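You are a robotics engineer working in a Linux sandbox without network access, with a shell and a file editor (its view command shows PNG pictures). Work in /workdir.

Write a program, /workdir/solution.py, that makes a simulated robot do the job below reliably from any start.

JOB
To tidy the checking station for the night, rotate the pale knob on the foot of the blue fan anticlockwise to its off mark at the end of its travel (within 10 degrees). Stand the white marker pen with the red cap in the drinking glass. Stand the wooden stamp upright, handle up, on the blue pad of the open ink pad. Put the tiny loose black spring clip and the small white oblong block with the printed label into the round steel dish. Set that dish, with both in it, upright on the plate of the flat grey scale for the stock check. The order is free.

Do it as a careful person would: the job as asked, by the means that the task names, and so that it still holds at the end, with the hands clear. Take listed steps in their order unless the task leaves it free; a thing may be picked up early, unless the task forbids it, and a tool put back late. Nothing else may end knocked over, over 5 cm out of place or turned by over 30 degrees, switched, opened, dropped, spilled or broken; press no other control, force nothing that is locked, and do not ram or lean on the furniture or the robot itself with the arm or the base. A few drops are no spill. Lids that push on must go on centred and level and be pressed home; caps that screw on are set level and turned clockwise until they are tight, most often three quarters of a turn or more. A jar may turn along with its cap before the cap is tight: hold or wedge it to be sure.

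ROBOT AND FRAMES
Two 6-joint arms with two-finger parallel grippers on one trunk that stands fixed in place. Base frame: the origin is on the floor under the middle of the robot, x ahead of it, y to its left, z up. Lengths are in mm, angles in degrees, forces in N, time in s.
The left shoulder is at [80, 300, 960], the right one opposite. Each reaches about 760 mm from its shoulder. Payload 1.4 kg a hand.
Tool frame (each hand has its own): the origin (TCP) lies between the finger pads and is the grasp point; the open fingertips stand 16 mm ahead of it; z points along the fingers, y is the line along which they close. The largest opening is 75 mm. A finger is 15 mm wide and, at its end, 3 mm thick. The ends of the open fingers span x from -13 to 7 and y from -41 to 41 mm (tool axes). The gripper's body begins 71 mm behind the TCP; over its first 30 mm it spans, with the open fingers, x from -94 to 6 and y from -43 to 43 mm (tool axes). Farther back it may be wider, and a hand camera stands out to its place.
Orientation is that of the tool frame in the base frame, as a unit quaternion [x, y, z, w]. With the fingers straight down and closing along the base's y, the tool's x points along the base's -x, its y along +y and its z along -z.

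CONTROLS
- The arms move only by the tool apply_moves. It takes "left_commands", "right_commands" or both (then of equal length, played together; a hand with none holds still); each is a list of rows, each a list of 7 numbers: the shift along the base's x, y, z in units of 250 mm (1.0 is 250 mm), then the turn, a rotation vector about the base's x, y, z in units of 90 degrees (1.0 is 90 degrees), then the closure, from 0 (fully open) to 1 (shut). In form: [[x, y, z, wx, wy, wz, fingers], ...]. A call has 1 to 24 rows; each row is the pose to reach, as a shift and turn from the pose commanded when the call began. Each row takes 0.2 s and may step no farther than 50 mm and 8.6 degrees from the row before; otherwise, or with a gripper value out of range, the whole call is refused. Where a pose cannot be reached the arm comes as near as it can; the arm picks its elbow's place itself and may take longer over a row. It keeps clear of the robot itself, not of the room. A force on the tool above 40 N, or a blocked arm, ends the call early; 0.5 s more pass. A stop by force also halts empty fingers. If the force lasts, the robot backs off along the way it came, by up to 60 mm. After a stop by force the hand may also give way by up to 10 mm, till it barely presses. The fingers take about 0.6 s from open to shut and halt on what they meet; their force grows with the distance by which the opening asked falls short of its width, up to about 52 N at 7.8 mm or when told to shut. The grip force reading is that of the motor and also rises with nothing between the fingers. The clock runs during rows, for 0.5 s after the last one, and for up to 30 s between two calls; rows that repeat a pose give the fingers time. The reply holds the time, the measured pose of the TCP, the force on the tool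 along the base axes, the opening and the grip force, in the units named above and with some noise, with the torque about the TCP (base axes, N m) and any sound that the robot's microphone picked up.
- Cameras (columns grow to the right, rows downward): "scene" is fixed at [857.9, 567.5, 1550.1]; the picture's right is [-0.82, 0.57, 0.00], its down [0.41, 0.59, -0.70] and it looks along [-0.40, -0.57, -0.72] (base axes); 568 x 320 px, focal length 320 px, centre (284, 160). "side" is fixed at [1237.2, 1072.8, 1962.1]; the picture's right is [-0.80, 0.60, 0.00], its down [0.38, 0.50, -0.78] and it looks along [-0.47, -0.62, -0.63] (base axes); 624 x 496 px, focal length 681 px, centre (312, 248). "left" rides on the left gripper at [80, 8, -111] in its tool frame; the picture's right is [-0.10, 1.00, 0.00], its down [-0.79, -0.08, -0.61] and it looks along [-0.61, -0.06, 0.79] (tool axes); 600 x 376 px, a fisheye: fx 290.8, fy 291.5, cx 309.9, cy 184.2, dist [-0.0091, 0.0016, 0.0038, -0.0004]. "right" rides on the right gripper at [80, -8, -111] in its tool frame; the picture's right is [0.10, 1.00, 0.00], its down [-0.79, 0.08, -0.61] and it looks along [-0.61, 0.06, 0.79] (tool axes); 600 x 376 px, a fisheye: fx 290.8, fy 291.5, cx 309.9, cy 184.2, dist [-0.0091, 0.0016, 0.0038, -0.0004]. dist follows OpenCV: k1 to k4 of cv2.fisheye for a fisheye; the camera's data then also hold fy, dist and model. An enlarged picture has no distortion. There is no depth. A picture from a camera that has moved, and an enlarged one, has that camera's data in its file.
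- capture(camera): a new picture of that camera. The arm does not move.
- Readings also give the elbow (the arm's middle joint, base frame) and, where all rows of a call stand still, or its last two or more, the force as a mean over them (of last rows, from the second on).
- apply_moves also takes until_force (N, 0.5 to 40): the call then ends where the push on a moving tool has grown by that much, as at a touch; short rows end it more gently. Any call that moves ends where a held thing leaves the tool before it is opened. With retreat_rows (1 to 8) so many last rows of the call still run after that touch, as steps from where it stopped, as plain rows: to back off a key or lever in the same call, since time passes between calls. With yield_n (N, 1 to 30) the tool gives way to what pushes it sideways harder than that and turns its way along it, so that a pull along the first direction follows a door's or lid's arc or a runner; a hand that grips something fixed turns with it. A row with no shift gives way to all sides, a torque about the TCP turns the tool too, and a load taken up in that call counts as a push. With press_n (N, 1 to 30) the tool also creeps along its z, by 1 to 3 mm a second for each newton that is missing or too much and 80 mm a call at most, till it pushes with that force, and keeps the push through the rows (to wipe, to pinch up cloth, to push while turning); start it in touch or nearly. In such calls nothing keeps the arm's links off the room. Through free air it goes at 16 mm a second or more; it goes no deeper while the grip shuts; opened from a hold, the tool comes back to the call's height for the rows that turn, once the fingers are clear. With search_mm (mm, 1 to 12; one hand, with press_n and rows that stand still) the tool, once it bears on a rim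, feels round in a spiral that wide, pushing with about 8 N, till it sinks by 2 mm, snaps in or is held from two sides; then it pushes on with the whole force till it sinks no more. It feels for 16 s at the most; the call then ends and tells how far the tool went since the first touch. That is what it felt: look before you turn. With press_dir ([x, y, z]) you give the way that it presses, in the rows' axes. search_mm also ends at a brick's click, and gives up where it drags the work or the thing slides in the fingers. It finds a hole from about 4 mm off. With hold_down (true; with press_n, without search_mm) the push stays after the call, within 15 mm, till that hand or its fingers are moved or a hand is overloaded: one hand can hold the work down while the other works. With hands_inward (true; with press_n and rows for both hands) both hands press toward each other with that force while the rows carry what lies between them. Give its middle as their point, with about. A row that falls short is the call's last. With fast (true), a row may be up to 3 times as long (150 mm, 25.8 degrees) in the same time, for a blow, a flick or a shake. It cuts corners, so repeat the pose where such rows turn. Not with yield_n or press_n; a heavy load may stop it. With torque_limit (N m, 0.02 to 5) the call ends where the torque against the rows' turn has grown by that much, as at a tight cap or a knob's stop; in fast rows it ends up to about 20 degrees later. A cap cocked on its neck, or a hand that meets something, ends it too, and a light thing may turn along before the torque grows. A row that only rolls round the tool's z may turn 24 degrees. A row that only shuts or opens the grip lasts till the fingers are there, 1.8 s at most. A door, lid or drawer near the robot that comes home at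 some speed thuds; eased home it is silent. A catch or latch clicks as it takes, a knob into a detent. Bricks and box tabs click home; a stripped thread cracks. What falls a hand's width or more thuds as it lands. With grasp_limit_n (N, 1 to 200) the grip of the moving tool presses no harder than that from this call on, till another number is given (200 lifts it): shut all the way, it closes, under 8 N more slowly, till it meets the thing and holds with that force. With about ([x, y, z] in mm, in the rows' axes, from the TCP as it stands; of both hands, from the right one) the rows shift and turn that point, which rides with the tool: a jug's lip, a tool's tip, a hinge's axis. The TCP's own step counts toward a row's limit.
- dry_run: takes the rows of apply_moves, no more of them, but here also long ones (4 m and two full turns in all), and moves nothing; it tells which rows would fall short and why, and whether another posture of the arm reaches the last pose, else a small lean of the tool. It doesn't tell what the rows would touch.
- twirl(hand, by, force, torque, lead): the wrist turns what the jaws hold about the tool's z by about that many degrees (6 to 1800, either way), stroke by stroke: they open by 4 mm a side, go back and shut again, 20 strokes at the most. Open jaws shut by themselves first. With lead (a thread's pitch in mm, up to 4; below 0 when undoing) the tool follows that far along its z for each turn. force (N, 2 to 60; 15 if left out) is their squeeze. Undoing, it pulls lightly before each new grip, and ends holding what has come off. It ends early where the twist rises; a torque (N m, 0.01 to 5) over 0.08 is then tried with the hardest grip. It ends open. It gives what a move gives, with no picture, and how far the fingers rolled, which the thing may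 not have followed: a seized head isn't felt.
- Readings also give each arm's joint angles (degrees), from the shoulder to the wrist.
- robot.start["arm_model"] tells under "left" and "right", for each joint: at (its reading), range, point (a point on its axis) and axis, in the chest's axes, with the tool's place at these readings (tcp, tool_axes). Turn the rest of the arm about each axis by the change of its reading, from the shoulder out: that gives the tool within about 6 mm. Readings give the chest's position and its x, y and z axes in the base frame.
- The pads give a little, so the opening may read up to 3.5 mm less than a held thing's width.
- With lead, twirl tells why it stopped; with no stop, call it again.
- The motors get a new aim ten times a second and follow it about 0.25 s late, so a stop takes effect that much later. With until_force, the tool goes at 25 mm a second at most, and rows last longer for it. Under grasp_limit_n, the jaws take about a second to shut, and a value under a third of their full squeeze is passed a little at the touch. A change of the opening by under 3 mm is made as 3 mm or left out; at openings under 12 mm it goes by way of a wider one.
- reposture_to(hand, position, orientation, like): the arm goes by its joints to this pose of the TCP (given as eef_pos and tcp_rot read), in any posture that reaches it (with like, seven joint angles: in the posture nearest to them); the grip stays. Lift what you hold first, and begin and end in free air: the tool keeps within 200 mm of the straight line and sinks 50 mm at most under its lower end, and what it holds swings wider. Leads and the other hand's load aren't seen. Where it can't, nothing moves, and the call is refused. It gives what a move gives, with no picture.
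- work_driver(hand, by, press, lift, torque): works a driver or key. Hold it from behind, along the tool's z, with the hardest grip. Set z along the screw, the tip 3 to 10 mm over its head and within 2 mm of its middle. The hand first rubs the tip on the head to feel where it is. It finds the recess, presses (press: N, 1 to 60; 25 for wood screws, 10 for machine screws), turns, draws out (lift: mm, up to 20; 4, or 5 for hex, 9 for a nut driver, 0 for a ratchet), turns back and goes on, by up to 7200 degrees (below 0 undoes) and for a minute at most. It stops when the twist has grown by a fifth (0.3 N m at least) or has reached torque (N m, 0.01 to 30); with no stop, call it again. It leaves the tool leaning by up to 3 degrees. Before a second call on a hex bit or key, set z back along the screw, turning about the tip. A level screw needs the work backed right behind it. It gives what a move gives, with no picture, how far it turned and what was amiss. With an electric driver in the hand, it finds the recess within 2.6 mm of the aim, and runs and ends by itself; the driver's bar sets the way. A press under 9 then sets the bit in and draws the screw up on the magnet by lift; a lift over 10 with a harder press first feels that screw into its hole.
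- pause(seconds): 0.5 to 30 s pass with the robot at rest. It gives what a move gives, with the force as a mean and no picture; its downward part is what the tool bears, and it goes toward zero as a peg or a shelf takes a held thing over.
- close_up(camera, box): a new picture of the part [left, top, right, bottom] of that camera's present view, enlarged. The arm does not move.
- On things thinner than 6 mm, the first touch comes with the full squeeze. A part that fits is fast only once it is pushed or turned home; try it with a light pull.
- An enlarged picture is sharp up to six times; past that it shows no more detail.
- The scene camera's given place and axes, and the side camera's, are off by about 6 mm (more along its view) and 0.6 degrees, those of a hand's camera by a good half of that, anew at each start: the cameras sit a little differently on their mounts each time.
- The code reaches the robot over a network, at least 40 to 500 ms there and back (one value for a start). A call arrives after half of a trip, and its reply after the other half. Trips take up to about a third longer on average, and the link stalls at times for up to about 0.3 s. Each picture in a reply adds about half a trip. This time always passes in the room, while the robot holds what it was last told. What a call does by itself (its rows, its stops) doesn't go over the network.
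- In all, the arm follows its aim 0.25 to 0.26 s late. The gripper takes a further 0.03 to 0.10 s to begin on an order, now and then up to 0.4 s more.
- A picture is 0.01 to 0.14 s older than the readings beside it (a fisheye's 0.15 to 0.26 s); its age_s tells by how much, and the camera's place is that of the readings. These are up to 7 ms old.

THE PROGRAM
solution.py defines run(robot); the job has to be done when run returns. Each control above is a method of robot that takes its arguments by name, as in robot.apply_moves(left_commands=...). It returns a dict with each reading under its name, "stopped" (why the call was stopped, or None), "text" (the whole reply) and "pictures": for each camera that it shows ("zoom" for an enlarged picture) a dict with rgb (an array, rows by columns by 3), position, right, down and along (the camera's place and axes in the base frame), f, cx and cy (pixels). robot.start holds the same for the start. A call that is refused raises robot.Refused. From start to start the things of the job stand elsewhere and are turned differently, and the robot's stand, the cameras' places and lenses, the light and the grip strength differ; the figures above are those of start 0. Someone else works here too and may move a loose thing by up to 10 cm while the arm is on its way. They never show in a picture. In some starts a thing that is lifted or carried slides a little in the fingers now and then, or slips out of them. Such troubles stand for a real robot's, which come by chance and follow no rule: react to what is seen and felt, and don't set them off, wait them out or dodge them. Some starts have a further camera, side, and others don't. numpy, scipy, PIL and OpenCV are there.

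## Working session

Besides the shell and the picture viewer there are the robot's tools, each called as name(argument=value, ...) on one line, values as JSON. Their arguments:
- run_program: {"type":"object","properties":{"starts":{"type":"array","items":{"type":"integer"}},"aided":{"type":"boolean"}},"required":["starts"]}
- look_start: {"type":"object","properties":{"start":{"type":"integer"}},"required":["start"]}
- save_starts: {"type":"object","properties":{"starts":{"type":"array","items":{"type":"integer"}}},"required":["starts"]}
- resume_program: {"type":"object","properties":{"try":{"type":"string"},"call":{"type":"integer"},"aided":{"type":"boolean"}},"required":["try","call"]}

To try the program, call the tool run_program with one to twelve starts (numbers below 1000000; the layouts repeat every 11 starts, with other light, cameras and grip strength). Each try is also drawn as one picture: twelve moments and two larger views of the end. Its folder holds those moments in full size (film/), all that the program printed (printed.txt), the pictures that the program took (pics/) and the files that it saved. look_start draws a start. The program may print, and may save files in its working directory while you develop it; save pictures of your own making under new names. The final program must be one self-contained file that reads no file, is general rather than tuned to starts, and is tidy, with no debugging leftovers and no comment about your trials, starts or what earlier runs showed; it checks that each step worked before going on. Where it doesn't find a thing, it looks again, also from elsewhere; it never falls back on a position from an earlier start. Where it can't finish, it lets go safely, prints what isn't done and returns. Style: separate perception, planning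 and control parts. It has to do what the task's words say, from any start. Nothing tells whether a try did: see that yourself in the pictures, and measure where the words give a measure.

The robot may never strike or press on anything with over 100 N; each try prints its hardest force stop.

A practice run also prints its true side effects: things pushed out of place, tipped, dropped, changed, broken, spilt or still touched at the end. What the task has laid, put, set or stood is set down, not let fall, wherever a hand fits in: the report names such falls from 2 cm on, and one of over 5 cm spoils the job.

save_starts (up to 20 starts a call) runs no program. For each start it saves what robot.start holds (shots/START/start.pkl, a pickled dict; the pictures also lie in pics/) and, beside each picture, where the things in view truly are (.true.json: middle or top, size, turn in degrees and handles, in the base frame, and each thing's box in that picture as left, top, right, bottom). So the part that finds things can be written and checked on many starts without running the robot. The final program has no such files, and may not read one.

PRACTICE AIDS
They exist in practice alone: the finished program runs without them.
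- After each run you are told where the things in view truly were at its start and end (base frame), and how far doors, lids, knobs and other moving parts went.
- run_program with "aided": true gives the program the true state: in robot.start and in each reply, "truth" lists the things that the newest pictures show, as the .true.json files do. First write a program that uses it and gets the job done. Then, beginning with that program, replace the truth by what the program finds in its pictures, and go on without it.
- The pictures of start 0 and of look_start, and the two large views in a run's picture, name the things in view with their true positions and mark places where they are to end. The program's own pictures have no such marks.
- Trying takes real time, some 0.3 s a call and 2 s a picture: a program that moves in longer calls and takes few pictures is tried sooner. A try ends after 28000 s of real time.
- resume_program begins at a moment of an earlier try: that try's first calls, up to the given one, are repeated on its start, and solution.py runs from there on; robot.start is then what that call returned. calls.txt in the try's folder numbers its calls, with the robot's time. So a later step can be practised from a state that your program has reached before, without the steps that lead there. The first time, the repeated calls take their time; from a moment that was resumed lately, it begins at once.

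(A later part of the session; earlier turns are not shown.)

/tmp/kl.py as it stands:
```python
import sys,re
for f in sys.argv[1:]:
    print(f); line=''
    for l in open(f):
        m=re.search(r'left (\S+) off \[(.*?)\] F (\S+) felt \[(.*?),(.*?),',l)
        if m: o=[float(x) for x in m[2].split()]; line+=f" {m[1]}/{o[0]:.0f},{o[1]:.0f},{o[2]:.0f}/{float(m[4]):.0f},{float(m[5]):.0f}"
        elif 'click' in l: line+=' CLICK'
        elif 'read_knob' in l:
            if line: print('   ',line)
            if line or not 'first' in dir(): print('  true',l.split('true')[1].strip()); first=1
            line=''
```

```bash
cd /workdir; cat src/e_control.py; cat dev/trace.py dev/knob.py build.py
```

```text
# ======================================================================================================
# Control
# ======================================================================================================

class Hand:
    """Moves one soft arm through true joint angles, making up for its errors, its friction and its load."""

    FRICTION = np.radians([0.2, 0.62, 0.5, 0.38, 0.32, 0.3])
    STIFFNESS = np.array([80.0, 80.0, 80.0, 40.0, 15.0, 15.0])
    JOINT_STEP = np.radians([7, 7, 8, 8, 8, 9])

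    def __init__(self, robot, side):
        self.robot, self.side = robot, side
        self.nominal = Chain(robot.start["arm_model"][side], np.array(robot.start["chest position"]))
        self.drift, self.read_joints = np.zeros(6), None
        self.take(robot.start)
        self.lens = inverse(self.read_pose) @ camera_pose(robot.start["pictures"][side])
        self.errors = ArmErrors(self.nominal, self.lens)
        self.chain = self.errors.chain
        self.body = Body(self.chain, self.lens)
        self.command = self.read_pose
        self.closure = 0.0
        self.force = np.zeros(3)
        self.grasp = None
        self.way_out = None
        self.stopped = False

    def take(self, reply):
        self.read_pose = shift(reply[self.side + "_eef_pos"])
        self.read_pose[:3, :3] = Rotation.from_quat(reply[self.side + "_tcp_rot"]).as_matrix()
        joints = self.nominal.solve(self.read_pose)[0]
        if self.read_joints is not None:
            self.drift = np.clip(self.drift + (joints - self.read_joints) / (0.15 * DEG), -1, 1)
        self.read_joints = joints
        self.opening = reply[self.side + "_width"]

    @property
    def joints(self):
        return self.read_joints + self.errors.deviation(self.read_joints, self.drift)

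    @property
    def pose(self):
        return self.chain.forward(self.joints)

    @property
    def load(self):
        return self.grasp.load if self.grasp else None

    def solve(self, poses):
        """True joint angles for tool poses, and the room to the limits, which hold for the angles as read."""
        joints, room = self.chain.solve(poses)
        read = joints - self.errors.deviation(self.chain.SQUARE, 0.0)
        limits = self.chain.limits
        to_limits = np.minimum(read - limits[:, 0], limits[:, 1] - read).min(-1)
        return joints, np.minimum(np.minimum(room + 2 * DEG, to_limits), (read[..., 2] - 24 * DEG) / 2)

    def give(self, joints, force):
        """How much farther the joints have to be aimed for the tool to exert a force."""
        levers = self.chain.jacobian(joints, self.chain.forward(joints)[..., :3, 3])[..., :3, :]
        return np.einsum("...aj,...a->...j", levers, force) / 1000 / self.STIFFNESS

    def send(self, aims, closures=None, **options):
        """Plays rows that aim the motors at the given joint angles."""
        poses = self.nominal.forward(np.clip(aims, self.chain.limits[:, 0] + 0.5 * DEG, self.chain.limits[:, 1] - 0.5 * DEG))
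        closures = np.full(len(poses), self.closure) if closures is None else closures
        rows, last = [], self.command
        for pose, closure in zip(poses, closures):
            size = max(np.linalg.norm(pose[:3, 3] - last[:3, 3]) / 48, np.linalg.norm(rotation_between(last, pose)) / (8.3 * DEG))
            rows.extend((step, closure) for step in between(last, pose, np.linspace(0, 1, int(size) + 2)[1:]))
            last = pose
        for first in range(0, len(rows), 24):
            part = rows[first:first + 24]
            commands = [[*map(float, (pose[:3, 3] - self.command[:3, 3]) / 250),
                         *map(float, rotation_between(self.command, pose) / (np.pi / 2)), float(closure)]
                        for pose, closure in part]
            reply = self.robot.apply_moves(**{self.side + "_commands": commands}, **options)
            self.take(reply)
            self.command, self.closure = part[-1]
            if reply["stopped"]:
                self.command, self.stopped = self.read_pose, True
                raise Trouble(f"the {self.side} arm was stopped ({reply['stopped']})")

    def paced(self, path, speed):
        """The rows of a way through joint angles that starts and ends gently and keeps under a speed (mm a row)."""
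        poses = self.chain.forward(path)
        lengths = np.max([np.linalg.norm(np.diff(poses[:, :3, 3], axis=0), axis=-1) / speed,
                          np.linalg.norm(rotation_between(poses[:-1], poses[1:]), axis=-1) / (min(speed / 4, 8) * DEG),
                          np.abs(np.diff(path, axis=0) / self.JOINT_STEP).max(-1)], 0)
        marks = np.r_[0, np.cumsum(lengths + 1e-9)]
        count = int(marks[-1]) + 4
        pace = np.minimum(np.minimum(np.arange(1, count + 1) / 2, np.arange(count, 0, -1) / 5), 1)
        along = np.cumsum(pace) / pace.sum() * marks[-1]
        return np.transpose([np.interp(along, marks, column) for column in path.T])

    def follow(self, path, speed=40.0, opening=None, rest=1):
        """Goes through a row of true joint angles, from where the arm is; the fingers move on the way."""
        rows = self.paced(np.vstack([self.joints, path]), speed)
        drift, drifts = self.drift, []
        for step in np.diff(np.vstack([self.joints, rows]), axis=0):
            drift = np.clip(drift + step / (0.1 * DEG), -1, 1)
            drifts.append(drift)
        aims = rows - self.errors.deviation(rows, np.array(drifts)) + self.FRICTION * drifts + self.give(rows, self.force)
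        if opening is not None:
            self.closure = 1 - opening / FULL_OPENING
        self.send(np.vstack([aims] + [aims[-1]] * rest))
        self.drift = drift

    def line(self, target, speed=20.0, **options):
        """Goes straight to a tool pose."""
        joints, room = self.solve(between(self.pose, target, np.linspace(0, 1, 13)[1:]))
        if room.min() < -3 * DEG:
            raise Trouble(f"the {self.side} arm cannot reach that far")
        self.follow(joints, speed, **options)

    def settle(self, target, tolerance=1.2, tries=4):
        """Nudges the joints that friction has left short of a tool pose. Returns the distance that remains."""
        goal = self.solve(target)[0]
        for _ in range(tries):
            if np.linalg.norm(self.pose[:3, 3] - target[:3, 3]) < tolerance:
                break
            levers = np.linalg.norm(self.chain.jacobian(goal, target[:3, 3])[:3], axis=0)
            short = goal - self.joints
            way = np.sign(short) * (np.abs(short) * levers > 0.35 * tolerance)
            load = self.give(goal, self.force)
            lead = self.nominal.solve(self.command)[0] - self.read_joints - load
            lead = np.where(way != 0, short + way * np.maximum(0.8 * self.FRICTION, way * lead), 0.6 * lead)
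            self.send(np.tile(self.read_joints + load + lead, (2, 1)))
        return np.linalg.norm(self.pose[:3, 3] - target[:3, 3])

    def lower(self, target, deepest):
        """Goes down toward a pose and past it, until the tool or its load rests. Returns the height left over it."""
        height = self.pose[2, 3] - target[2, 3]
        while height > -deepest:
            height = max(height - 20, 8) if height > 9 else height - 6
            aim, before = moved(target, height * Z), self.pose[2, 3]
            if height < 0:
                self.force = np.zeros(3)
            self.line(aim, 8)
            lag = self.pose[2, 3] - aim[2, 3]
            if lag > 12 or (lag > 6 and before - self.pose[2, 3] < 1.5):
                break
            if height == 8 and lag < 5:
                self.settle(aim, 2, 3)
        return self.pose[2, 3] - target[2, 3]

    def relax(self):
        """Stops pushing, where the arm is."""
        self.force = np.zeros(3)
        self.send(np.tile(self.read_joints, (2, 1)))

    def wait(self):
        self.take(self.robot.pause(seconds=0.5))

    def resume(self):
        """After a stop, gives the motors a known aim again: where the arm is."""
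        if self.stopped:
            reply = self.robot.pause(seconds=0.5)
            self.take(reply)
            self.command, self.stopped = self.read_pose, False
            self.take(self.robot.reposture_to(hand=self.side, position=reply[self.side + "_eef_pos"],
                                              orientation=reply[self.side + "_tcp_rot"],
                                              like=reply[self.side + "_joint angles"]))

    def fingers(self, opening, force=None, steps=1):
        """Opens or shuts the fingers with the arm at rest."""
        closure = 1 - opening / FULL_OPENING
        closures = np.r_[np.linspace(1 - self.opening / FULL_OPENING, closure, steps + 1)[1:], closure]
        options = {"grasp_limit_n": force} if force else {}
        self.send(np.tile(self.nominal.solve(self.command)[0], (len(closures), 1)), closures.clip(0, 1), **options)

    def holds(self, width):
        """Whether the shut fingers have something of about a width between them."""
        return max(width - 7, 0.9) < self.opening < width + 6


class Cameras:
    """Takes pictures, with the robot's own body masked out of them."""

    def __init__(self, robot, hands):
        self.robot, self.hands = robot, hands
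        self.balances = {side: Balance() for side in (None, *SIDES)}
        read = camera_pose(robot.start["pictures"]["scene"])
        self.overview = self.view(robot.start["pictures"]["scene"], Station(read, read.copy()))

    def view(self, picture, station):
        view = View(picture, station, self.balances[station.side])
        for hand in self.hands.values():
            own = view.station.side == hand.side
            tool = view.station.pose @ inverse(hand.errors.mount()) if own else hand.pose
            hulls = [apply(tool, np.vstack(pair)) for slices in gripper_slices(hand.opening) for pair in zip(slices, slices[1:])]
            view.hide_hulls(hulls, (1.5 if hand.errors.sightings else 5) if own else 8)
            if not own:
                view.hide_balls(*hand.body.bulk(hand.joints))
        return view

    def from_hand(self, hand):
        for _ in range(3):
            picture = self.robot.capture(camera=hand.side)["pictures"][hand.side]
            if np.linalg.norm(picture["position"] - (hand.read_pose @ hand.lens)[:3, 3]) < 0.7:
                break
            hand.wait()
        station = Station(camera_pose(picture), None, hand.side, hand.read_joints, hand.drift)
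        station.pose = hand.errors.camera(station)[0]
        return self.view(picture, station)

    def enlarged(self, view, points):
        """A new, enlarged picture of the part of a view that holds some points, in a list that is empty if none does."""
        pixels = view.project(points)
        low, high = np.clip([pixels.min(0), pixels.max(0)], 0, view.size).round().astype(int)
        if np.min(high - low) < 16:
            return []
        reply = self.robot.close_up(camera=view.station.side or "scene", box=[*map(int, low), *map(int, high)])
        return [self.view(reply["pictures"]["zoom"], view.station)]


def push_round(hand, stroke):
    """Pushes the knob's ridge along its arc, harder as long as it stays put, until it is at its stop."""
    hand.line(stroke.drawn_back(stroke.pose(stroke.start), 12), 8)
    hand.settle(stroke.drawn_back(stroke.pose(stroke.start), 8))
    angle, push, trim = stroke.start - 25 * DEG, 0.0, np.zeros(3)
    for _ in range(30):
        hand.force = push * stroke.push(angle) + trim
        hand.line(stroke.pose(angle + 16 * DEG), 3)
        reached = stroke.angle(hand.pose)
        astray = (stroke.pose(reached) - hand.pose)[:3, 3]
        push = push + 1.5 if reached < angle + 6 * DEG else 0.5 * push
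        angle, trim = reached, 0.7 * trim + 0.1 * astray
        if np.linalg.norm(astray) > 8 or angle > stroke.end + 12 * DEG:
            break
        if push > (3.5 if angle > stroke.end - 25 * DEG else 10):
            break
    hand.force = np.zeros(3)
    hand.line(stroke.drawn_back(hand.pose, 30), 8)
import pickle, time, traceback, inspect, os
np.set_printoptions(precision=1, suppress=True, linewidth=200)
LOG = open("log.txt", "w")
STATE = {"t": 0, "n": 0, "truth": {}, "cap": 1100}
class Cap(BaseException): pass
def log(*a): print(f"[{STATE['n']} {STATE['t']:.0f}s]", *a, file=LOG, flush=True)
class Recorder:
    def __init__(self, robot):
        self.robot, self.start, self.Refused = robot, robot.start, robot.Refused
    def __getattr__(self, name):
        def call(**k):
            if STATE["t"] > STATE["cap"]: raise Cap()
            r = getattr(self.robot, name)(**k)
            STATE["n"] += 1; STATE["t"] = r.get("time_s", STATE["t"])
            if "right_contact_force" in r: STATE["reply"] = r
            for t in r.get("truth") or []: STATE["truth"][t["name"] + (" top" if "top" in t else "")] = t
            extra = [l for l in r["text"].split("\n") if any(w in l.lower() for w in ("sound", "heard", "click", "thud", "short", "stopped"))]
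            if r.get("stopped") or extra or name == "reposture_to": log("  REPLY", name, r.get("stopped"), extra)
            return r
        return call
def wrap_method(cls, name, show):
    old = getattr(cls, name) if inspect.isclass(cls) else cls[name]
    def new(*a, **k):
        t0 = time.process_time()
        try:
            r = old(*a, **k)
        except Trouble as e:
            if not hasattr(e, "told"): e.told = log("  TROUBLE in", name, e)
            raise
        except Exception as e:
            if not hasattr(e, "told"): e.told = log("  ERROR", traceback.format_exc()); print("ERROR", repr(e)[:200])
            raise
        text = show(r, *a, **k)
        if text: log(name, text, f"cpu {time.process_time() - t0:.1f}" if time.process_time() - t0 > 3 else "")
        return r
    setattr(cls, name, new) if inspect.isclass(cls) else cls.__setitem__(name, new)
TRUE = {'scale':'check scale','dish':'steel parts dish','ink pad':'ink pad top','glass':'tumbler','block':'LED driver','pen':'marker pen','stamp':'rubber stamp','clip':'spare clip','knob':'desk fan speed dial'}
def true(t):
    e = STATE["truth"].get(TRUE.get(t.kind.name))
    return f" true {np.array(e.get('centre', e.get('top')))}" if e else ""
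def brief(t): return f"{t.kind.name} {t.middle} yaw {np.degrees(yaw_of(t.pose)):.0f} tilt {np.degrees(t.tilt):.0f} q{t.quality:.2f} e{t.exposure:.1f} v{len(t.views)}"
def tool(hand, pose):
    j, room = hand.solve(pose)
    return f"{hand.side[0]} {pose[:3, 3].round()} p{np.degrees(np.arccos(-pose[2, 2])):.0f} j5 {np.degrees(j[4]) - 90:.0f} j6 {np.degrees(j[5]):.0f} r{np.degrees(room):.0f}"
def pack(v): return dict(png=cv2.imencode(".png", v.rgb)[1], clear=np.packbits(v.clear > .5), focal=v.focal, centre=v.centre, bend=v.bend, pose=v.station.pose, offset=v.balance.offset, side=v.station.side)
def snap(label, thing, before=None, views=None, **more):
    others = JOB.workplace.others(thing.kind) if label not in ("load", "knob", "standby") else []
    label = f"fit_{STATE['n']:03d}_{label}_{thing.kind.name.replace(' ', '')}"
    pickle.dump(dict(kind=thing.kind.name, pose=thing.pose, before=(before or thing).pose, others=[(o.kind.name, o.pose) for o in others], truth=dict(STATE["truth"]),
                     views=[pack(v) for v in views or thing.views], **more), open(label + ".pkl", "wb"))
    for k, v in enumerate(thing.views[:3]):
        c = thing.middle; ray = unit(c - v.place); r = unit(np.cross(ray, Z)); d = np.cross(ray, r); half = thing.kind.radius * 1.2 + 12
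        g = np.linspace(-half, half, 300); P = c + g[None, :, None] * r + g[:, None, None] * d
        im = cv2.remap(np.ascontiguousarray(v.rgb[..., ::-1]), v.project(P).astype(np.float32), None, cv2.INTER_CUBIC)
        if v.shows(apply(thing.pose, thing.kind.corners)):
            P, N, off, ev, share, pixel = sightlines(thing, v, others, 2.0)
            q = P - v.place; q = q * (np.linalg.norm(c - v.place) / (q @ ray))[:, None] + v.place - c
            good = ev[:, np.abs(off) < 1.2 + pixel / 2].max(1) > .5 if len(P) else []
            for p, ok in zip(np.c_[q @ r, q @ d] / half * 149.5 + 149.5, good):
                cv2.circle(im, tuple(int(x) for x in np.clip(p, -999, 9999) * 16), 12, (0, 255, 0) if ok else (0, 0, 255), -1, cv2.LINE_AA, 4)
        cv2.putText(im, f"{label[4:]} {thing.quality:.2f}", (2, 296), 0, 0.45, (0, 255, 255), 1)
        cv2.imwrite(f"{label}_{k}.jpg", im)
    return brief(thing) + (f" moved {thing.middle - before.middle} {np.degrees(np.linalg.norm(rotation_between(before.pose, thing.pose))):.1f}d" if before else "") + true(thing)
G = globals()
_fit = fit
def fit(thing, *a, **k):
    r = _fit(thing, *a, **k)
    caller = inspect.currentframe().f_back.f_code.co_name
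    if caller in ("aim", "push_knob"): log(caller, snap({"aim": "aim"}.get(caller, "standby"), r, thing))
    return r
def pickled_world():
    pickle.dump((JOB.robot_start, {s: h.errors.values for s, h in JOB.hands.items()}, [(t.kind.name, t.pose) for t in JOB.things.values()], JOB.workplace.clutter), open(f"world_{STATE['n']:03d}.pkl", "wb"))
wrap_method(Workplace, "survey", lambda r, w, v: "; ".join(f"{t.kind.name} {t.place[:2].round()} {t.quality:.2f}" for t in w.things.values()) + f" missing {[k.name for k in w.missing]}"
            + (pickle.dump([pack(x) for x in v], open(f"survey_{STATE['n']:03d}.pkl", "wb")) or "" if w.missing else ""))
wrap_method(Workplace, "match", lambda r, w, k, v: snap("match", r, w.things[k], v))
wrap_method(Workplace, "search_near", lambda r, w, k, v: f"{r} " + snap("search", w.things[k], None, v))
wrap_method(G, "read_knob", lambda r, f, v: snap("knob", r[0]) + f" setting {np.degrees(r[1]):.1f} true {STATE['truth'].get('desk fan speed dial', {}).get('now')}")
wrap_method(G, "fit_load", lambda r, load, t, v: snap("load", Thing(r.kind, t @ r.pose, r.quality, r.views), Thing(r.kind, t @ load.pose), tool=t) + f" in tool {r.middle - load.middle} {np.degrees(rotation_between(load.pose, r.pose))}")
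wrap_method(G, "plan_stroke", lambda r, h, *a: f"cost {r[1]:.1f} start {np.degrees(r[0].start):.0f} yaw {np.degrees(np.arctan2(r[0].axes[1, 2], r[0].axes[0, 2])):.0f} " + tool(h, r[0].pose(r[0].start)))
wrap_method(G, "plan_transfer", lambda r, h, t, *a: f"{t.kind.name} " + (f"{r[0].cost:.1f} of {r[1]:.1f} {tool(h, r[0].pose)}" if r[0] else h.side + " none" + (pickled_world() or "")))
wrap_method(Job, "plan_release", lambda r, j, h, *a: f"{r.cost:.1f} {tool(h, r.pose)}")
wrap_method(G, "plan_route", lambda r, h, e, *a: f"{len(r)} legs to {tool(h, e)}")
wrap_method(Hand, "settle", lambda r, h, t, *a: f"{(h.pose - t)[:3, 3]}")
wrap_method(Hand, "line", lambda r, h, t, *a, **k: f"{t[:3, 3]} miss {(h.pose - t)[:3, 3]}" if inspect.currentframe().f_back.f_back.f_code.co_name != "push_round" else "")
wrap_method(Hand, "lower", lambda r, h, t, *a: f"rests at {r:.1f} off {(h.pose - t)[:3, 3]}")
wrap_method(Hand, "fingers", lambda r, h, o, *a, **k: f"asked {o:.0f} got {h.opening} force {STATE['reply'][h.side + '_grasp_force']}")
wrap_method(Stroke, "angle", lambda r, s, p: f"left {np.degrees(s.end - r):.0f} off {(p - s.pose(r))[:3, 3]} F {np.linalg.norm(JOB.hands['right'].force):.1f} felt {STATE['reply']['right_contact_force']}")
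for name in ("recover", "switch_off_fan", "bring_home", "locate", "pick_up", "deliver"): wrap_method(Job, name, lambda *a: "")
wrap_method(Job, "attempt", lambda r, j, s: f"==== {s.name} {r}" + ("" if r else (print(f"{STATE['t']:.0f}s {s.name}: {j.undone[s]}") or pickled_world() or "")))
_add = Calibration.add
def add(c, views, searches):
    before = views[0].station.pose.copy(); _add(c, views, searches); s = views[0].station
    if s.side: log("calib", (s.pose - before)[:3, 3], "support", c.support(s), "model", (c.errors[s.side].camera(s)[0] - s.pose)[:3, 3])
Calibration.add = add
def extra(job): pass
def run(robot):
    global JOB
    JOB = Job(Recorder(robot)); JOB.robot_start = {k: v for k, v in robot.start.items()}
    try:
        JOB.work(); extra(JOB); JOB.finish()
    except Cap:
        print("TIME CAP")
    except Exception:
        log(traceback.format_exc()); print("CRASH", traceback.format_exc()[-300:])
    log("end", [k.name for k in JOB.undone])
STEPS = {KNOB: STEPS[KNOB]}
STATE["cap"] = 420
Job.PASSES = 1
def extra(job):
    hand = job.hands["right"]; a = shift([430, -300, 980]) @ tool_axes(0, 20 * DEG)
    def there_and_back():
        for d in (60 * Y, -40 * Z, 0 * X): hand.line(moved(a, d))
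    job.go(hand, a); there_and_back()
    try:
        rows = hand.solve(between(a, moved(a, 90 * X), np.linspace(0, 1, 7)[1:]))[0]
        hand.send(rows - hand.errors.deviation(rows, hand.drift), until_force=0.5)
    except Trouble as e:
        log("STOP", e)
    hand.stopped = True; p = hand.pose; hand.resume(); log("resumed", (hand.pose - p)[:3, 3]); hand.line(a); there_and_back()
"""build.py [dev file ...]: writes lib.py (all sources) and solution.py (sources plus dev hooks, if any)."""
import glob, sys
text = "\n\n".join(open(f).read().strip("\n") + "\n" for f in sorted(glob.glob("/workdir/src/*.py")))
open("/workdir/tools/lib.py", "w").write(text)
if sys.argv[1:] != ["lib"]:
    for name in sys.argv[1:]:
        text += "\n\n" + open(f"/workdir/dev/{name}.py").read()
    open("/workdir/solution.py", "w").write(text)
compile(text, "solution.py", "exec")
```

```bash
cd /workdir; cat src/f_job.py
```

```text
# ======================================================================================================
# The job
# ======================================================================================================

STEPS = {KNOB: "turn the fan's knob to its off mark", DISH: "set the dish on the scale",
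         BLOCK: "put the block in the dish", CLIP: "put the clip in the dish",
         STAMP: "stand the stamp on the ink pad", PEN: "stand the pen in the glass"}

# Places of the left hand, high over the bench, with its yaw, pitch and roll in degrees. The right hand mirrors them.
FIRST_TOUR = ((400, 300, 930, 0, -4, 0), (470, 380, 980, 0, 12, 50), (480, 240, 1000, -10, 30, 0),
              (450, 130, 970, 10, 12, -60), (400, 100, 960, -60, 20, 0))
SECOND_TOUR = ((330, 360, 960, 20, 0, 30), (540, 330, 990, 0, 35, -30), (520, 120, 990, -25, 25, 30),
               (340, 170, 950, -30, 0, 0))


def around(point, size):
    return box_corners(point - size, point + size)


class Job:
    """Surveys the bench, does the steps one by one, and goes over them until a look finds all of them done."""

    PASSES, ATTEMPTS, TOURS = 4, 4, 4

    def __init__(self, robot):
        self.hands = {side: Hand(robot, side) for side in SIDES}
        self.cameras = Cameras(robot, self.hands)
        self.calibration = Calibration({side: hand.errors for side, hand in self.hands.items()})
        self.workplace = Workplace()
        self.things = self.workplace.things
        self.undone = dict.fromkeys(STEPS, "it was not begun")
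        self.tours_left = self.TOURS
        self.handled = False

    # ---- Moving about ---------------------------------------------------------------------------------

    def obstacles(self, hand):
        return Obstacles(self.workplace.others(hand.load and hand.load.kind), self.workplace.clutter)

    def go(self, hand, pose, opening=None):
        """Takes a hand to a pose, once the other one is out of the way."""
        for other in self.hands.values():
            if other is not hand:
                self.fly(other, rest_pose(other))
        self.travel(hand, pose, opening)

    def travel(self, hand, pose, opening=None):
        legs = plan_route(hand, pose, self.obstacles(hand), max(hand.opening, opening or 0), hand.load)
        for leg in legs:
            hand.follow(leg, 25 if hand.load else 42, opening, rest=int(leg is legs[-1]))

    def fly(self, hand, pose):
        """Takes an empty hand to a pose high over the bench."""
        if np.linalg.norm((hand.pose - pose)[:3, 3]) < 30:
            return
        if self.workplace.clutter:
            self.travel(hand, pose, FULL_OPENING)
        else:
            hand.follow(swing(hand, hand.pose, pose, False)[0], 45)

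    def park(self):
        for hand in self.hands.values():
            self.fly(hand, rest_pose(hand))

    # ---- Looking --------------------------------------------------------------------------------------

    def tour(self, stops):
        """Pictures of the whole bench: from both hands, high over it, and from the scene camera."""
        views = []
        self.park()
        for hand, outward in zip(self.hands.values(), (1, -1)):
            for x, y, z, yaw, pitch, roll in stops:
                axes = tool_axes(outward * yaw * DEG, pitch * DEG, outward * roll * DEG)
                self.fly(hand, shift([x, outward * y, z]) @ axes)
                views.append(self.cameras.from_hand(hand))
            self.park()
        for x, y in itertools.product((400, 640), (-330, -90, 150, 390)):
            views += self.from_afar(np.array([x, y, BENCH + 20]), 130)
        return views

    def from_afar(self, point, reach):
        return self.cameras.enlarged(self.cameras.overview, around(point, np.array([reach, reach, min(reach, 40)])))

    def survey(self):
        """Learns the errors of arms and cameras, and finds the things."""
        views = self.tour(FIRST_TOUR)
        for side, hand in self.hands.items():
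            own = [view for view in views if view.station.side == side]
            hand.errors.sightings = find_fingertips(own, hand.lens, hand.opening)
        self.calibration.add(views, (40, 12, 4))
        for side, balance in self.cameras.balances.items():
            balance.learn([view for view in views if view.station.side == side])
        self.workplace.survey(views)
        if self.workplace.missing:
            views = self.survey_again(views)
        self.workplace.clutter = Clutter(views, self.things.values())

    def survey_again(self, earlier=()):
        self.tours_left -= 1
        views = self.tour((FIRST_TOUR, SECOND_TOUR)[self.tours_left % 2])
        self.calibration.add(views, (12, 4))
        views += earlier
        self.workplace.survey(views)
        return views

    def require(self, *kinds):
        """Makes sure that the places of some things are known."""
        if self.workplace.missing.intersection(kinds) and self.tours_left:
            self.survey_again()
        for kind in kinds:
            if kind in self.workplace.missing:
                raise Trouble(f"the {kind.name} is nowhere to be seen")

    def glance(self, hand, thing):
        """New pictures from a hand where it is: a whole one, and an enlarged one of a thing."""
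        view = self.cameras.from_hand(hand)
        self.calibration.add([view], (6, 3))
        return [view, *self.cameras.enlarged(view, around(thing.middle, thing.kind.radius + 12))]

    def look_at(self, hand, thing, earlier=()):
        """Pictures of a thing from near by, and not from the places of earlier ones."""
        obstacles, places = self.obstacles(hand), [view.place for view in earlier]
        for looker in sorted(self.hands.values(), key=lambda other: other is not hand):
            pose = plan_look(looker, thing, obstacles, places)
            if pose is not None:
                self.go(looker, pose, FULL_OPENING)
                return self.glance(looker, thing)
        raise Trouble(f"there is no place to look at the {thing.kind.name} from")

    def nearest_hand(self, thing):
        return min(self.hands.values(), key=lambda hand: np.linalg.norm(thing.middle - hand.chain.points[0]))

    def locate(self, hand, kind):
        """Finds out from near by where a thing is now: where it was, or somewhere around there."""
        for _ in range(2):
            views = self.look_at(hand, self.things[kind])
            thing = self.workplace.match(kind, views)
            if thing.quality < 0.75:
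                views += self.look_at(hand, self.things[kind], views)
                thing = self.workplace.match(kind, views)
            if self.workplace.accept(thing):
                return
            if not self.workplace.search_near(kind, views + self.from_afar(self.things[kind].middle, 150)):
                break
        self.workplace.missing.add(kind)
        raise Trouble(f"the {kind.name} is not where it was")

    # ---- The knob -------------------------------------------------------------------------------------

    def switch_off_fan(self):
        self.require(FAN)
        hand, seat = self.nearest_hand(self.things[FAN]), Thing(KNOB, self.things[FAN].pose @ KNOB_SEAT)
        for pushes_left in (3, 2, 1, 0):
            views = self.look_at(hand, seat)
            views += self.look_at(hand, seat, views)
            knob, setting = read_knob(self.things[FAN], views)
            self.things[FAN].pose = moved(self.things[FAN].pose, knob.place - seat.place)
            seat.pose = self.things[FAN].pose @ KNOB_SEAT
            if abs(setting) < 5 * DEG:
                return
            if pushes_left:
                self.push_knob(hand, knob, setting)
        raise Trouble(f"the knob stays {setting / DEG:.0f} degrees from the mark")

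    def push_knob(self, hand, knob, setting):
        stroke, cost = plan_stroke(hand, knob, setting, self.obstacles(hand))
        if cost == np.inf:
            raise Trouble("the knob is out of reach")
        self.handled = True
        self.go(hand, stroke.standby(), 0.0)
        views = best_views(knob, self.glance(hand, knob))
        across = 3 * np.array([np.r_[unit(np.cross(knob.middle - hand.pose[:3, 3], Z)), 0, 0, 0], np.r_[Z, 0, 0, 0]])
        stroke.axis = fit(knob, views, (), (5, 3, 2), across).place
        hand.way_out = stroke.standby()
        push_round(hand, stroke)
        hand.way_out = None

    # ---- Moving things --------------------------------------------------------------------------------

    def bring_home(self, kind):
        """Takes a thing to where it belongs, unless it is there, and looks whether it is there in the end."""
        self.require(kind, HOMES[kind])
        hand = self.nearest_hand(self.things[kind])
        if not self.workplace.is_placed(kind):
            hand = self.plan_transfer(kind, self.hands.values())[0]
            self.locate(hand, HOMES[kind])
            self.locate(hand, kind)
        if not self.workplace.is_placed(kind):
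            hand, grasp = self.plan_transfer(kind, self.hands.values(), hand)
            self.handled = True
            self.pick_up(hand, grasp)
            self.deliver(hand)
        self.locate(hand, kind)
        if not self.workplace.is_placed(kind):
            raise Trouble(f"the {kind.name} is not in its place")

    def plan_transfer(self, kind, hands, favoured=None):
        thing, home = self.things[kind], self.things[HOMES[kind]]
        plans = [(hand, *plan_transfer(hand, thing, home, self.obstacles(hand))) for hand in hands]
        hand, grasp, _ = min(plans, key=lambda plan: plan[2] - 0.7 * (plan[0] is favoured))
        if grasp is None:
            self.locate(self.nearest_hand(thing), kind)
            raise Trouble(f"there is no way to bring the {kind.name} to the {home.kind.name}")
        return hand, grasp

    def pick_up(self, hand, grasp):
        kind, handling = grasp.load.kind, HANDLING[grasp.load.kind]
        self.go(hand, moved(grasp.pose, grasp.approach), grasp.opening)
        hand.way_out = hand.pose
        for share in (0.4, 0):
            self.aim(hand, grasp)
            hand.line(moved(grasp.pose, share * grasp.approach), 12 if share else 7)
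            miss = hand.settle(moved(grasp.pose, share * grasp.approach))
        if miss > 5:
            raise Trouble(f"the fingers do not get round the {kind.name}")
        grasp.load.pose = moved(grasp.load.pose, (inverse(hand.pose) @ grasp.pose)[:3, 3] * (1, 0, 1))
        hand.grasp = grasp
        hand.fingers(0.0, handling.force)
        if not hand.holds(grasp.width):
            hand.grasp = None
            hand.fingers(grasp.opening)
            raise Trouble(f"the fingers missed the {kind.name}")
        hand.force, hand.way_out = handling.weight * Z, None
        lifted = moved(grasp.pose, 30 * Z + 0.4 * grasp.approach * (1, 1, 0))
        hand.line(lifted, 10)
        hand.settle(lifted, 3)
        self.check_load(hand)

    def aim(self, hand, grasp):
        """Corrects a grasp by a look from where the hand is."""
        before = self.things[grasp.load.kind]
        thing = fit(before, best_views(before, self.glance(hand, before)), self.workplace.others(before.kind))
        if self.workplace.accept(thing):
            grasp.pose, grasp.origin = thing.pose @ inverse(before.pose) @ grasp.pose, thing.pose
        elif thing.exposure > 0.6:
            raise Trouble(f"the {thing.kind.name} is no longer where it was")

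    def check_load(self, hand):
        """Feels and looks whether a hand still holds its load, and notes how that sits in the fingers."""
        load = hand.load
        if not hand.holds(hand.grasp.width):
            raise Trouble(f"the {load.kind.name} has slipped")
        if load.kind is not CLIP:
            held = Thing(load.kind, hand.pose @ load.pose)
            views = self.glance(hand, held) + self.from_afar(held.middle, load.kind.radius + 30)
            seen = fit_load(load, views[0].station.pose @ inverse(hand.errors.mount()), views)
            if seen.quality > 0.5:
                hand.grasp.load = seen

    def deliver(self, hand):
        """Carries a load over its home, checks both once more from there, and sets it down."""
        release = self.plan_release(hand)
        for _ in range(4):
            self.go(hand, moved(release.pose, release.approach))
            self.check_load(hand)
            self.check_home(hand)
            earlier, release = release, self.plan_release(hand, release)
            if pose_gap(earlier.pose, release.pose) < 40 and self.set_down(hand, release):
                return
        raise Trouble(f"the {hand.load.kind.name} does not come to rest in its place")

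    def check_home(self, hand):
        kind = HOMES[hand.load.kind]
        views = self.glance(hand, self.things[kind]) + self.from_afar(self.things[kind].middle, 150)
        held = self.things[hand.load.kind] = Thing(hand.load.kind, hand.pose @ hand.load.pose)
        home = self.workplace.match(kind, views)
        if not self.workplace.accept(home) and home.exposure > 0.8 and home.quality < 0.6 * kind.proof:
            raise Trouble(f"the {kind.name} is not where the {held.kind.name} was to go")

    def plan_release(self, hand, earlier=None):
        home = self.things[HOMES[hand.load.kind]]
        release = plan_release(hand, hand.grasp, home, self.obstacles(hand), earlier)
        if release is None:
            raise Trouble(f"there is no way to set the {hand.load.kind.name} down")
        return release

    def set_down(self, hand, release, anyway=False):
        """Lowers a load until it rests. Lets go of it if that is at about the right height, and says whether."""
        above, grasp = moved(release.pose, release.approach), hand.grasp
        hand.line(above, 15)
        hand.settle(above, 2)
        hand.way_out = above
        rests = -22 < hand.lower(release.pose, 45 if anyway else 32) < 18 or anyway
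        if rests:
            hand.relax()
            self.things[grasp.load.kind] = Thing(grasp.load.kind, release.pose @ grasp.load.pose)
            hand.grasp = None
            hand.fingers(grasp.width + RELEASE_PLAY, steps=3)
            above = moved(release.pose, 45 * unit(Z - 0.5 * release.pose[:3, 2]))
        else:
            hand.force = HANDLING[grasp.load.kind].weight * Z
        hand.line(above, 10)
        hand.way_out = None
        return rests

    def recover(self, hand):
        """After trouble: draws a hand clear, and puts back what it still holds."""
        hand.resume()
        grasp, way_out, hand.way_out = hand.grasp, hand.way_out, None
        if grasp and hand.opening < 0.9:
            carried = (hand.pose @ grasp.load.pose - grasp.origin)[:3, 3]
            self.things[grasp.load.kind] = Thing(grasp.load.kind, moved(grasp.origin, carried * (1, 1, 0)))
            hand.grasp = None
        hand.force = HANDLING[grasp.load.kind].weight * Z if hand.grasp else np.zeros(3)
        if way_out is not None:
            hand.line(way_out, 10)
        if hand.grasp:
            back = Release(grasp.origin @ inverse(hand.load.pose), 25 * Z, 0.0)
            self.travel(hand, moved(back.pose, back.approach))
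            self.set_down(hand, back, anyway=True)

    # ---- The whole ------------------------------------------------------------------------------------

    def attempt(self, step):
        try:
            for hand in self.hands.values():
                self.recover(hand)
            if step is KNOB:
                self.switch_off_fan()
            else:
                self.bring_home(step)
        except Exception as trouble:
            self.undone[step] = str(trouble)
            return False
        self.undone.pop(step, None)
        return True

    def work(self):
        self.survey()
        for _ in range(self.PASSES):
            self.handled = False
            for step in STEPS:
                for _ in range(self.ATTEMPTS):
                    if self.attempt(step):
                        break
            if not self.handled:
                break

    def finish(self):
        """Leaves both hands empty and clear of the bench, and tells what is not done."""
        for hand in self.hands.values():
            for _ in range(2):
                    self.recover(hand)
                    self.fly(hand, rest_pose(hand))
        for step, reason in self.undone.items():
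            print(f"Not done: {STEPS[step]} ({reason}).")


def run(robot):
    job = Job(robot)
    try:
        job.work()
    except Exception as trouble:
        print(f"The work was broken off: {trouble}.")
    job.finish()
```

```bash
cd /workdir; for s in 104 105 111 112; do python /tmp/kl.py runs/010_start$s/log.txt; done; cut -c1-220 runs/010_start111/log.txt | tail -120
```

```text
runs/010_start104/log.txt
  true [ 743. -127.  807.] setting 76.6
     73/1,2,6/-6,-2 48/-0,0,6/-2,-0 27/-0,0,5/-6,-3 CLICK 6/-0,0,5/-5,0 -10/0,-0,5/-6,-0 -27/1,-1,4/-6,-2
  true [ 743. -127.  807.] setting 59.0
     73/-1,-1,4/-11,-4 80/-1,-1,3/-12,-2 78/-1,-1,3/-12,-2 75/-0,-0,3/-14,-3 73/-0,-0,3/-13,-2 48/-0,-1,3/-9,-2 38/0,-1,-4/-7,-2 33/0,-1,-5/-8,-3 29/0,-1,-3/-6,-2 21/0,-1,-1/-9,-2 16/0,-0,-1/-9,-3
  true [ 743. -127.  807.] setting 19.2
     25/0,-0,3/-4,-1 18/0,-1,-3/-7,-1 18/0,-1,-4/-7,-3 CLICK 0/-0,0,2/-5,-1 -13/1,-1,5/-6,-2
  true [ 743. -127.  807.] setting 2.0
runs/010_start105/log.txt
  true [ 693. -277.  807.] setting 77.9
     84/-4,-3,-7/-6,-2
  true [ 693. -277.  807.] setting 75.6
     CLICK 80/-2,-1,-0/-4,-1 75/-2,-2,-4/-6,0 71/-2,-2,-4/-11,-0 69/-2,-2,-4/-9,-1 51/1,3,0/-5,0 38/0,-0,0/-8,0 37/-0,-2,-1/-6,-1 25/0,-0,-0/-6,-1 24/0,-0,-2/-6,-1 CLICK -1/-1,1,3/-5,-1 0/2,-2,-2/-6,-2 -1/1,-1,-4/-4,-3
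  true [ 693. -277.  807.] setting 1.1
runs/010_start111/log.txt
  true [ 743. -127.  807.] setting 74.1
     81/1,1,6/-5,-2 57/0,1,6/-5,-1 29/-0,1,5/-6,-2 7/-0,0,4/-7,-2 -12/0,-0,4/-7,-2 -26/1,-1,4/-7,-3
  true [ 743. -127.  807.] setting 75.4
     CLICK 79/-1,-1,3/-7,-3 74/-1,-1,-5/-7,-1 73/-1,-2,-4/-6,-2 71/-1,-1,-4/-10,-3 70/-1,-1,-4/-12,-2 69/-1,-1,-4/-9,-0 68/-1,-1,-4/-12,-1 66/-1,-1,-3/-10,-0
  true [ 743. -127.  807.] setting 59.3
     69/-1,-1,4/-9,-2 69/-1,-2,2/-12,-2 68/-1,-1,2/-12,-2 68/-1,-1,2/-13,-1 64/-0,-0,2/-13,-1 37/-0,-2,3/-6,-1 29/0,-3,-5/-4,-1 28/0,-2,-4/-8,-3 25/0,-1,-4/-8,-2
  true [ 743. -127.  807.] setting 22.9
runs/010_start112/log.txt
  true [ 743. -177.  807.] setting 76.6
     81/2,2,6/-5,-2 63/1,2,6/-4,-1 42/0,3,5/-6,-1 15/-1,2,5/-6,0 -0/0,-1,4/-7,-0 CLICK -15/1,-1,4/-6,-2
  true [ 743. -177.  807.] setting 60.4
     68/-2,-2,3/-9,-2 70/-2,-2,-4/-9,-1 69/-1,-2,-4/-9,-2 69/-1,-1,-4/-9,-2 68/-1,-1,-4/-9,-1 63/-0,-1,-4/-8,0 48/0,1,-0/-6,0 31/0,-0,3/-9,-2 28/0,-1,-3/-9,-2 16/0,-1,-1/-9,-2 CLICK -2/-0,0,2/-7,-2 -3/1,-1,-2/-6,-3 -6/1,-1,-2/-7,-3
  true [ 743. -177.  807.] setting -0.2
[42 56s] calib [ 0.7  1.  -5. ] support 693 model [-0.4 -0.3  0.1]
[42 56s] survey fan [ 764. -186.] 0.77; scale [472. -52.] 0.87; dish [ 410. -284.] 0.75; ink pad [469. 110.] 0.82; counter [710. -14.] 0.72; block [ 557. -202.] 0.92; pen [400. 222.] 0.85; stamp [517. 238.] 0.75; clip [6
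[88 124s] calib [0.8 1.  1.3] support 1053 model [ 0.2 -0.4 -0.2]
[88 124s] survey fan [ 764. -186.] 0.77; scale [472. -52.] 0.87; dish [ 410. -284.] 0.75; ink pad [469. 110.] 0.82; counter [710. -14.] 0.72; block [ 557. -202.] 0.92; pen [400. 222.] 0.85; stamp [517. 238.] 0.75; clip [
[88 124s] plan_route 2 legs to r [ 638. -123.  874.] p50 j5 24 j6 -67 r25 
[96 142s] calib [-0.4  0.5 -0.5] support 193 model [0. 0. 0.]
[97 142s] plan_route 2 legs to r [ 636. -124.  870.] p60 j5 21 j6 104 r13 
[106 155s] calib [-0.1  0.1 -0.4] support 210 model [ 0. -0.  0.]
[107 155s] read_knob knob [ 730.1 -133.7  808.6] yaw -131 tilt 0 q0.97 e2.9 v2 true [ 743. -127.  807.] setting 74.1 true 80.0 
[107 155s] plan_stroke cost 0.0 start -131 yaw 2 r [ 706. -145.  824.] p69 j5 18 j6 -82 r26 
[107 155s] plan_route 3 legs to r [ 674. -146.  839.] p69 j5 19 j6 -82 r32 
[117 173s] calib [-0.2 -0.3 -0.1] support 168 model [0. 0. 0.]
[118 173s] push_knob knob [ 729.9 -132.7  809.1] yaw -131 tilt 0 q0.97 e1.2 v1 moved [-0.3  1.1  0.4] 0.0d true [ 743. -127.  807.]
[123 180s] settle [-2.3 -1.  -3.8] 
[124 182s] angle left 81 off [1.1 0.9 6. ] F 0.0 felt [-5.2, -1.8, 3.0] 
[125 184s] angle left 57 off [0.3 0.9 5.6] F 0.6 felt [-4.7, -1.1, 3.0] 
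[126 186s] angle left 29 off [-0.2  1.2  5. ] F 1.0 felt [-5.6, -2.1, 3.1] 
[127 188s] angle left 7 off [-0.1  0.   4.5] F 1.2 felt [-7.1, -2.3, 3.2] 
[128 190s] angle left -12 off [ 0.1 -0.2  4. ] F 1.3 felt [-6.7, -2.0, 3.9] 
[129 192s] angle left -26 off [ 1.2 -0.8  3.8] F 1.3 felt [-7.1, -2.9, 3.6] 
[130 194s] plan_route 1 legs to r [ 641. -124.  874.] p50 j5 24 j6 -67 r24 
[137 200s] calib [-0.  -0.1 -1.1] support 214 model [-0.   0.   0.1]
[138 200s] plan_route 2 legs to r [ 639. -125.  870.] p60 j5 21 j6 104 r14 
[142 210s] calib [0.  0.2 0.2] support 215 model [ 0. -0. -0.]
[143 210s] read_knob knob [ 729.8 -133.7  808.6] yaw -132 tilt 0 q0.98 e3.0 v2 true [ 743. -127.  807.] setting 75.4 true 79.4 
[143 210s] plan_stroke cost 0.0 start -132 yaw 2 r [ 705. -145.  824.] p69 j5 18 j6 -82 r26 
[143 210s] plan_route 3 legs to r [ 674. -146.  839.] p69 j5 19 j6 -82 r32 
[153 228s] calib [-0.1 -0.1  0.1] support 180 model [ 0.  0. -0.]
[154 228s] push_knob knob [ 729.5 -132.4  808.9] yaw -132 tilt 0 q0.98 e1.2 v1 moved [-0.3  1.3  0.3] 0.0d true [ 743. -127.  807.]
[156 232s] settle [ 0.3 -0.1  0.2] 
[157 234s]   REPLY apply_moves None ['heard: click']
[157 234s] angle left 79 off [-1.2 -0.9  3.1] F 0.0 felt [-7.2, -3.3, 2.9] 
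[158 236s] angle left 74 off [-1.2 -1.4 -4.6] F 0.3 felt [-6.6, -1.1, 2.4] 
[159 238s] angle left 73 off [-1.2 -1.5 -4. ] F 1.7 felt [-6.5, -2.1, 2.3] 
[160 240s] angle left 71 off [-1.  -1.4 -3.7] F 3.3 felt [-10.3, -3.1, 3.5] 
[161 242s] angle left 70 off [-1.  -1.4 -3.7] F 4.8 felt [-11.7, -2.5, 3.4] 
[162 244s] angle left 69 off [-0.9 -1.4 -3.8] F 6.3 felt [-9.4, -0.2, 1.2] 
[163 245s] angle left 68 off [-0.9 -1.4 -3.5] F 7.8 felt [-12.0, -1.2, 2.7] 
[164 247s] angle left 66 off [-0.7 -1.3 -3.3] F 9.3 felt [-10.5, -0.2, 1.2] 
[165 250s] plan_route 1 legs to r [ 641. -124.  874.] p50 j5 24 j6 -67 r24 
[172 256s] calib [-0.  -0.1 -0.7] support 272 model [-0.   0.   0.1]
[173 256s] plan_route 2 legs to r [ 639. -125.  870.] p60 j5 21 j6 104 r13 
[177 266s] calib [ 0.1  0.3 -0. ] support 247 model [-0. -0.  0.]
[178 266s] read_knob knob [ 729.3 -133.5  808.6] yaw -115 tilt 0 q0.99 e3.0 v2 true [ 743. -127.  807.] setting 59.3 true 60.0 
[178 266s] plan_stroke cost 0.0 start -115 yaw 2 r [ 706. -148.  824.] p69 j5 18 j6 -82 r26 
[178 266s] plan_route 3 legs to r [ 675. -149.  839.] p69 j5 19 j6 -82 r32 
[188 284s] calib [-0.3 -0.2  0.2] support 186 model [ 0.1  0.  -0. ]
[189 284s] push_knob knob [ 729.  -132.5  809.1] yaw -115 tilt 0 q0.96 e1.1 v1 moved [-0.3  1.   0.4] 0.0d true [ 743. -127.  807.]
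[191 288s] settle [ 0.4 -0.  -0.3] 
[192 291s] angle left 69 off [-0.8 -1.   4.4] F 0.0 felt [-9.0, -2.1, 4.0] 
[193 292s] angle left 69 off [-1.1 -1.5  2. ] F 0.5 felt [-11.5, -1.7, 4.4] 
[194 294s] angle left 68 off [-1.  -1.3  1.9] F 1.8 felt [-12.4, -2.0, 5.5] 
[195 296s] angle left 68 off [-0.9 -1.2  2. ] F 3.4 felt [-12.9, -0.7, 4.3] 
[196 298s] angle left 64 off [-0.4 -0.5  2.5] F 4.9 felt [-12.9, -0.8, 4.3] 
[197 300s] angle left 37 off [-0.1 -1.6  2.9] F 6.4 felt [-5.8, -0.8, 2.5] 
[198 301s] angle left 29 off [ 0.4 -2.6 -4.7] F 3.4 felt [-4.3, -1.0, 1.4] 
[199 303s] angle left 28 off [ 0.3 -1.6 -4.3] F 1.7 felt [-8.5, -3.2, 3.4] 
[200 305s] angle left 25 off [ 0.3 -1.2 -4. ] F 3.1 felt [-8.1, -2.5, 2.0] 
[201 307s] plan_route 1 legs to r [ 640. -124.  874.] p50 j5 24 j6 -67 r24 
[208 314s] calib [-0.1  0.1 -0.4] support 324 model [ 0.  -0.   0.1]
[209 314s] plan_route 2 legs to r [ 638. -124.  870.] p60 j5 21 j6 104 r14 
[218 327s] calib [0.1 0.1 0. ] support 244 model [-0. -0.  0.]
[219 327s] read_knob knob [ 729.4 -133.5  808.6] yaw -78 tilt 0 q0.99 e3.0 v2 true [ 743. -127.  807.] setting 22.9 true 22.8 
[219 327s]   TROUBLE in switch_off_fan the knob stays 23 degrees from the mark
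[219 327s] Traceback (most recent call last):
  File "solution.py", line 2233, in run
    JOB.work(); extra(JOB); JOB.finish()
    ~~~~~~~~^^
  File "solution.py", line 2109, in work
    if self.attempt(step):
       ~~~~~~~~~~~~^^^^^^
  File "solution.py", line 2166, in new
    text = show(r, *a, **k)
  File "solution.py", line 2222, in <lambda>
    wrap_method(Job, "attempt", lambda r, j, s: f"==== {s.name} {r}" + ("" if r else (print(f"{STATE['t']:.0f}s {s.name}: {j.undone[s]}") or pickled_world() or "")))
                                                                                                                                             ~~~~~~~~~~~~~^^
  File "solution.py", line 2205, in pickled_world
    pickle.dump((JOB.robot_start, {s: h.errors.values for s, h in JOB.hands.items()}, [(t.kind.name, t.pose) for t in JOB.things.values()], JOB.workplace.clutter), open(f"world_{STATE['n']:03d}.pkl", "wb"))
    ~~~~~~~~~~~^^^^^^^^^^^^^^^^^^^^^^^^^^^^^^^^^^^^^^^^^^^^^^^^^^^^^^^^^^^^^^^^^^^^^^^^^^^^^^^^^^^^^^^^^^^^^^^^^^^^^^^^^^^^^^^^^^^^^^^^^^^^^^^^^^^^^^^^^^^^^^^^^^^^^^^^^^^^^^^^^^^^^^^^^^^^^^^^^^^^^^^^^^^^^^^
_pickle.PicklingError: Can't pickle <class '<run_path>.Clutter'>: import of module '<run_path>' failed

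[219 327s] end ['knob']
```

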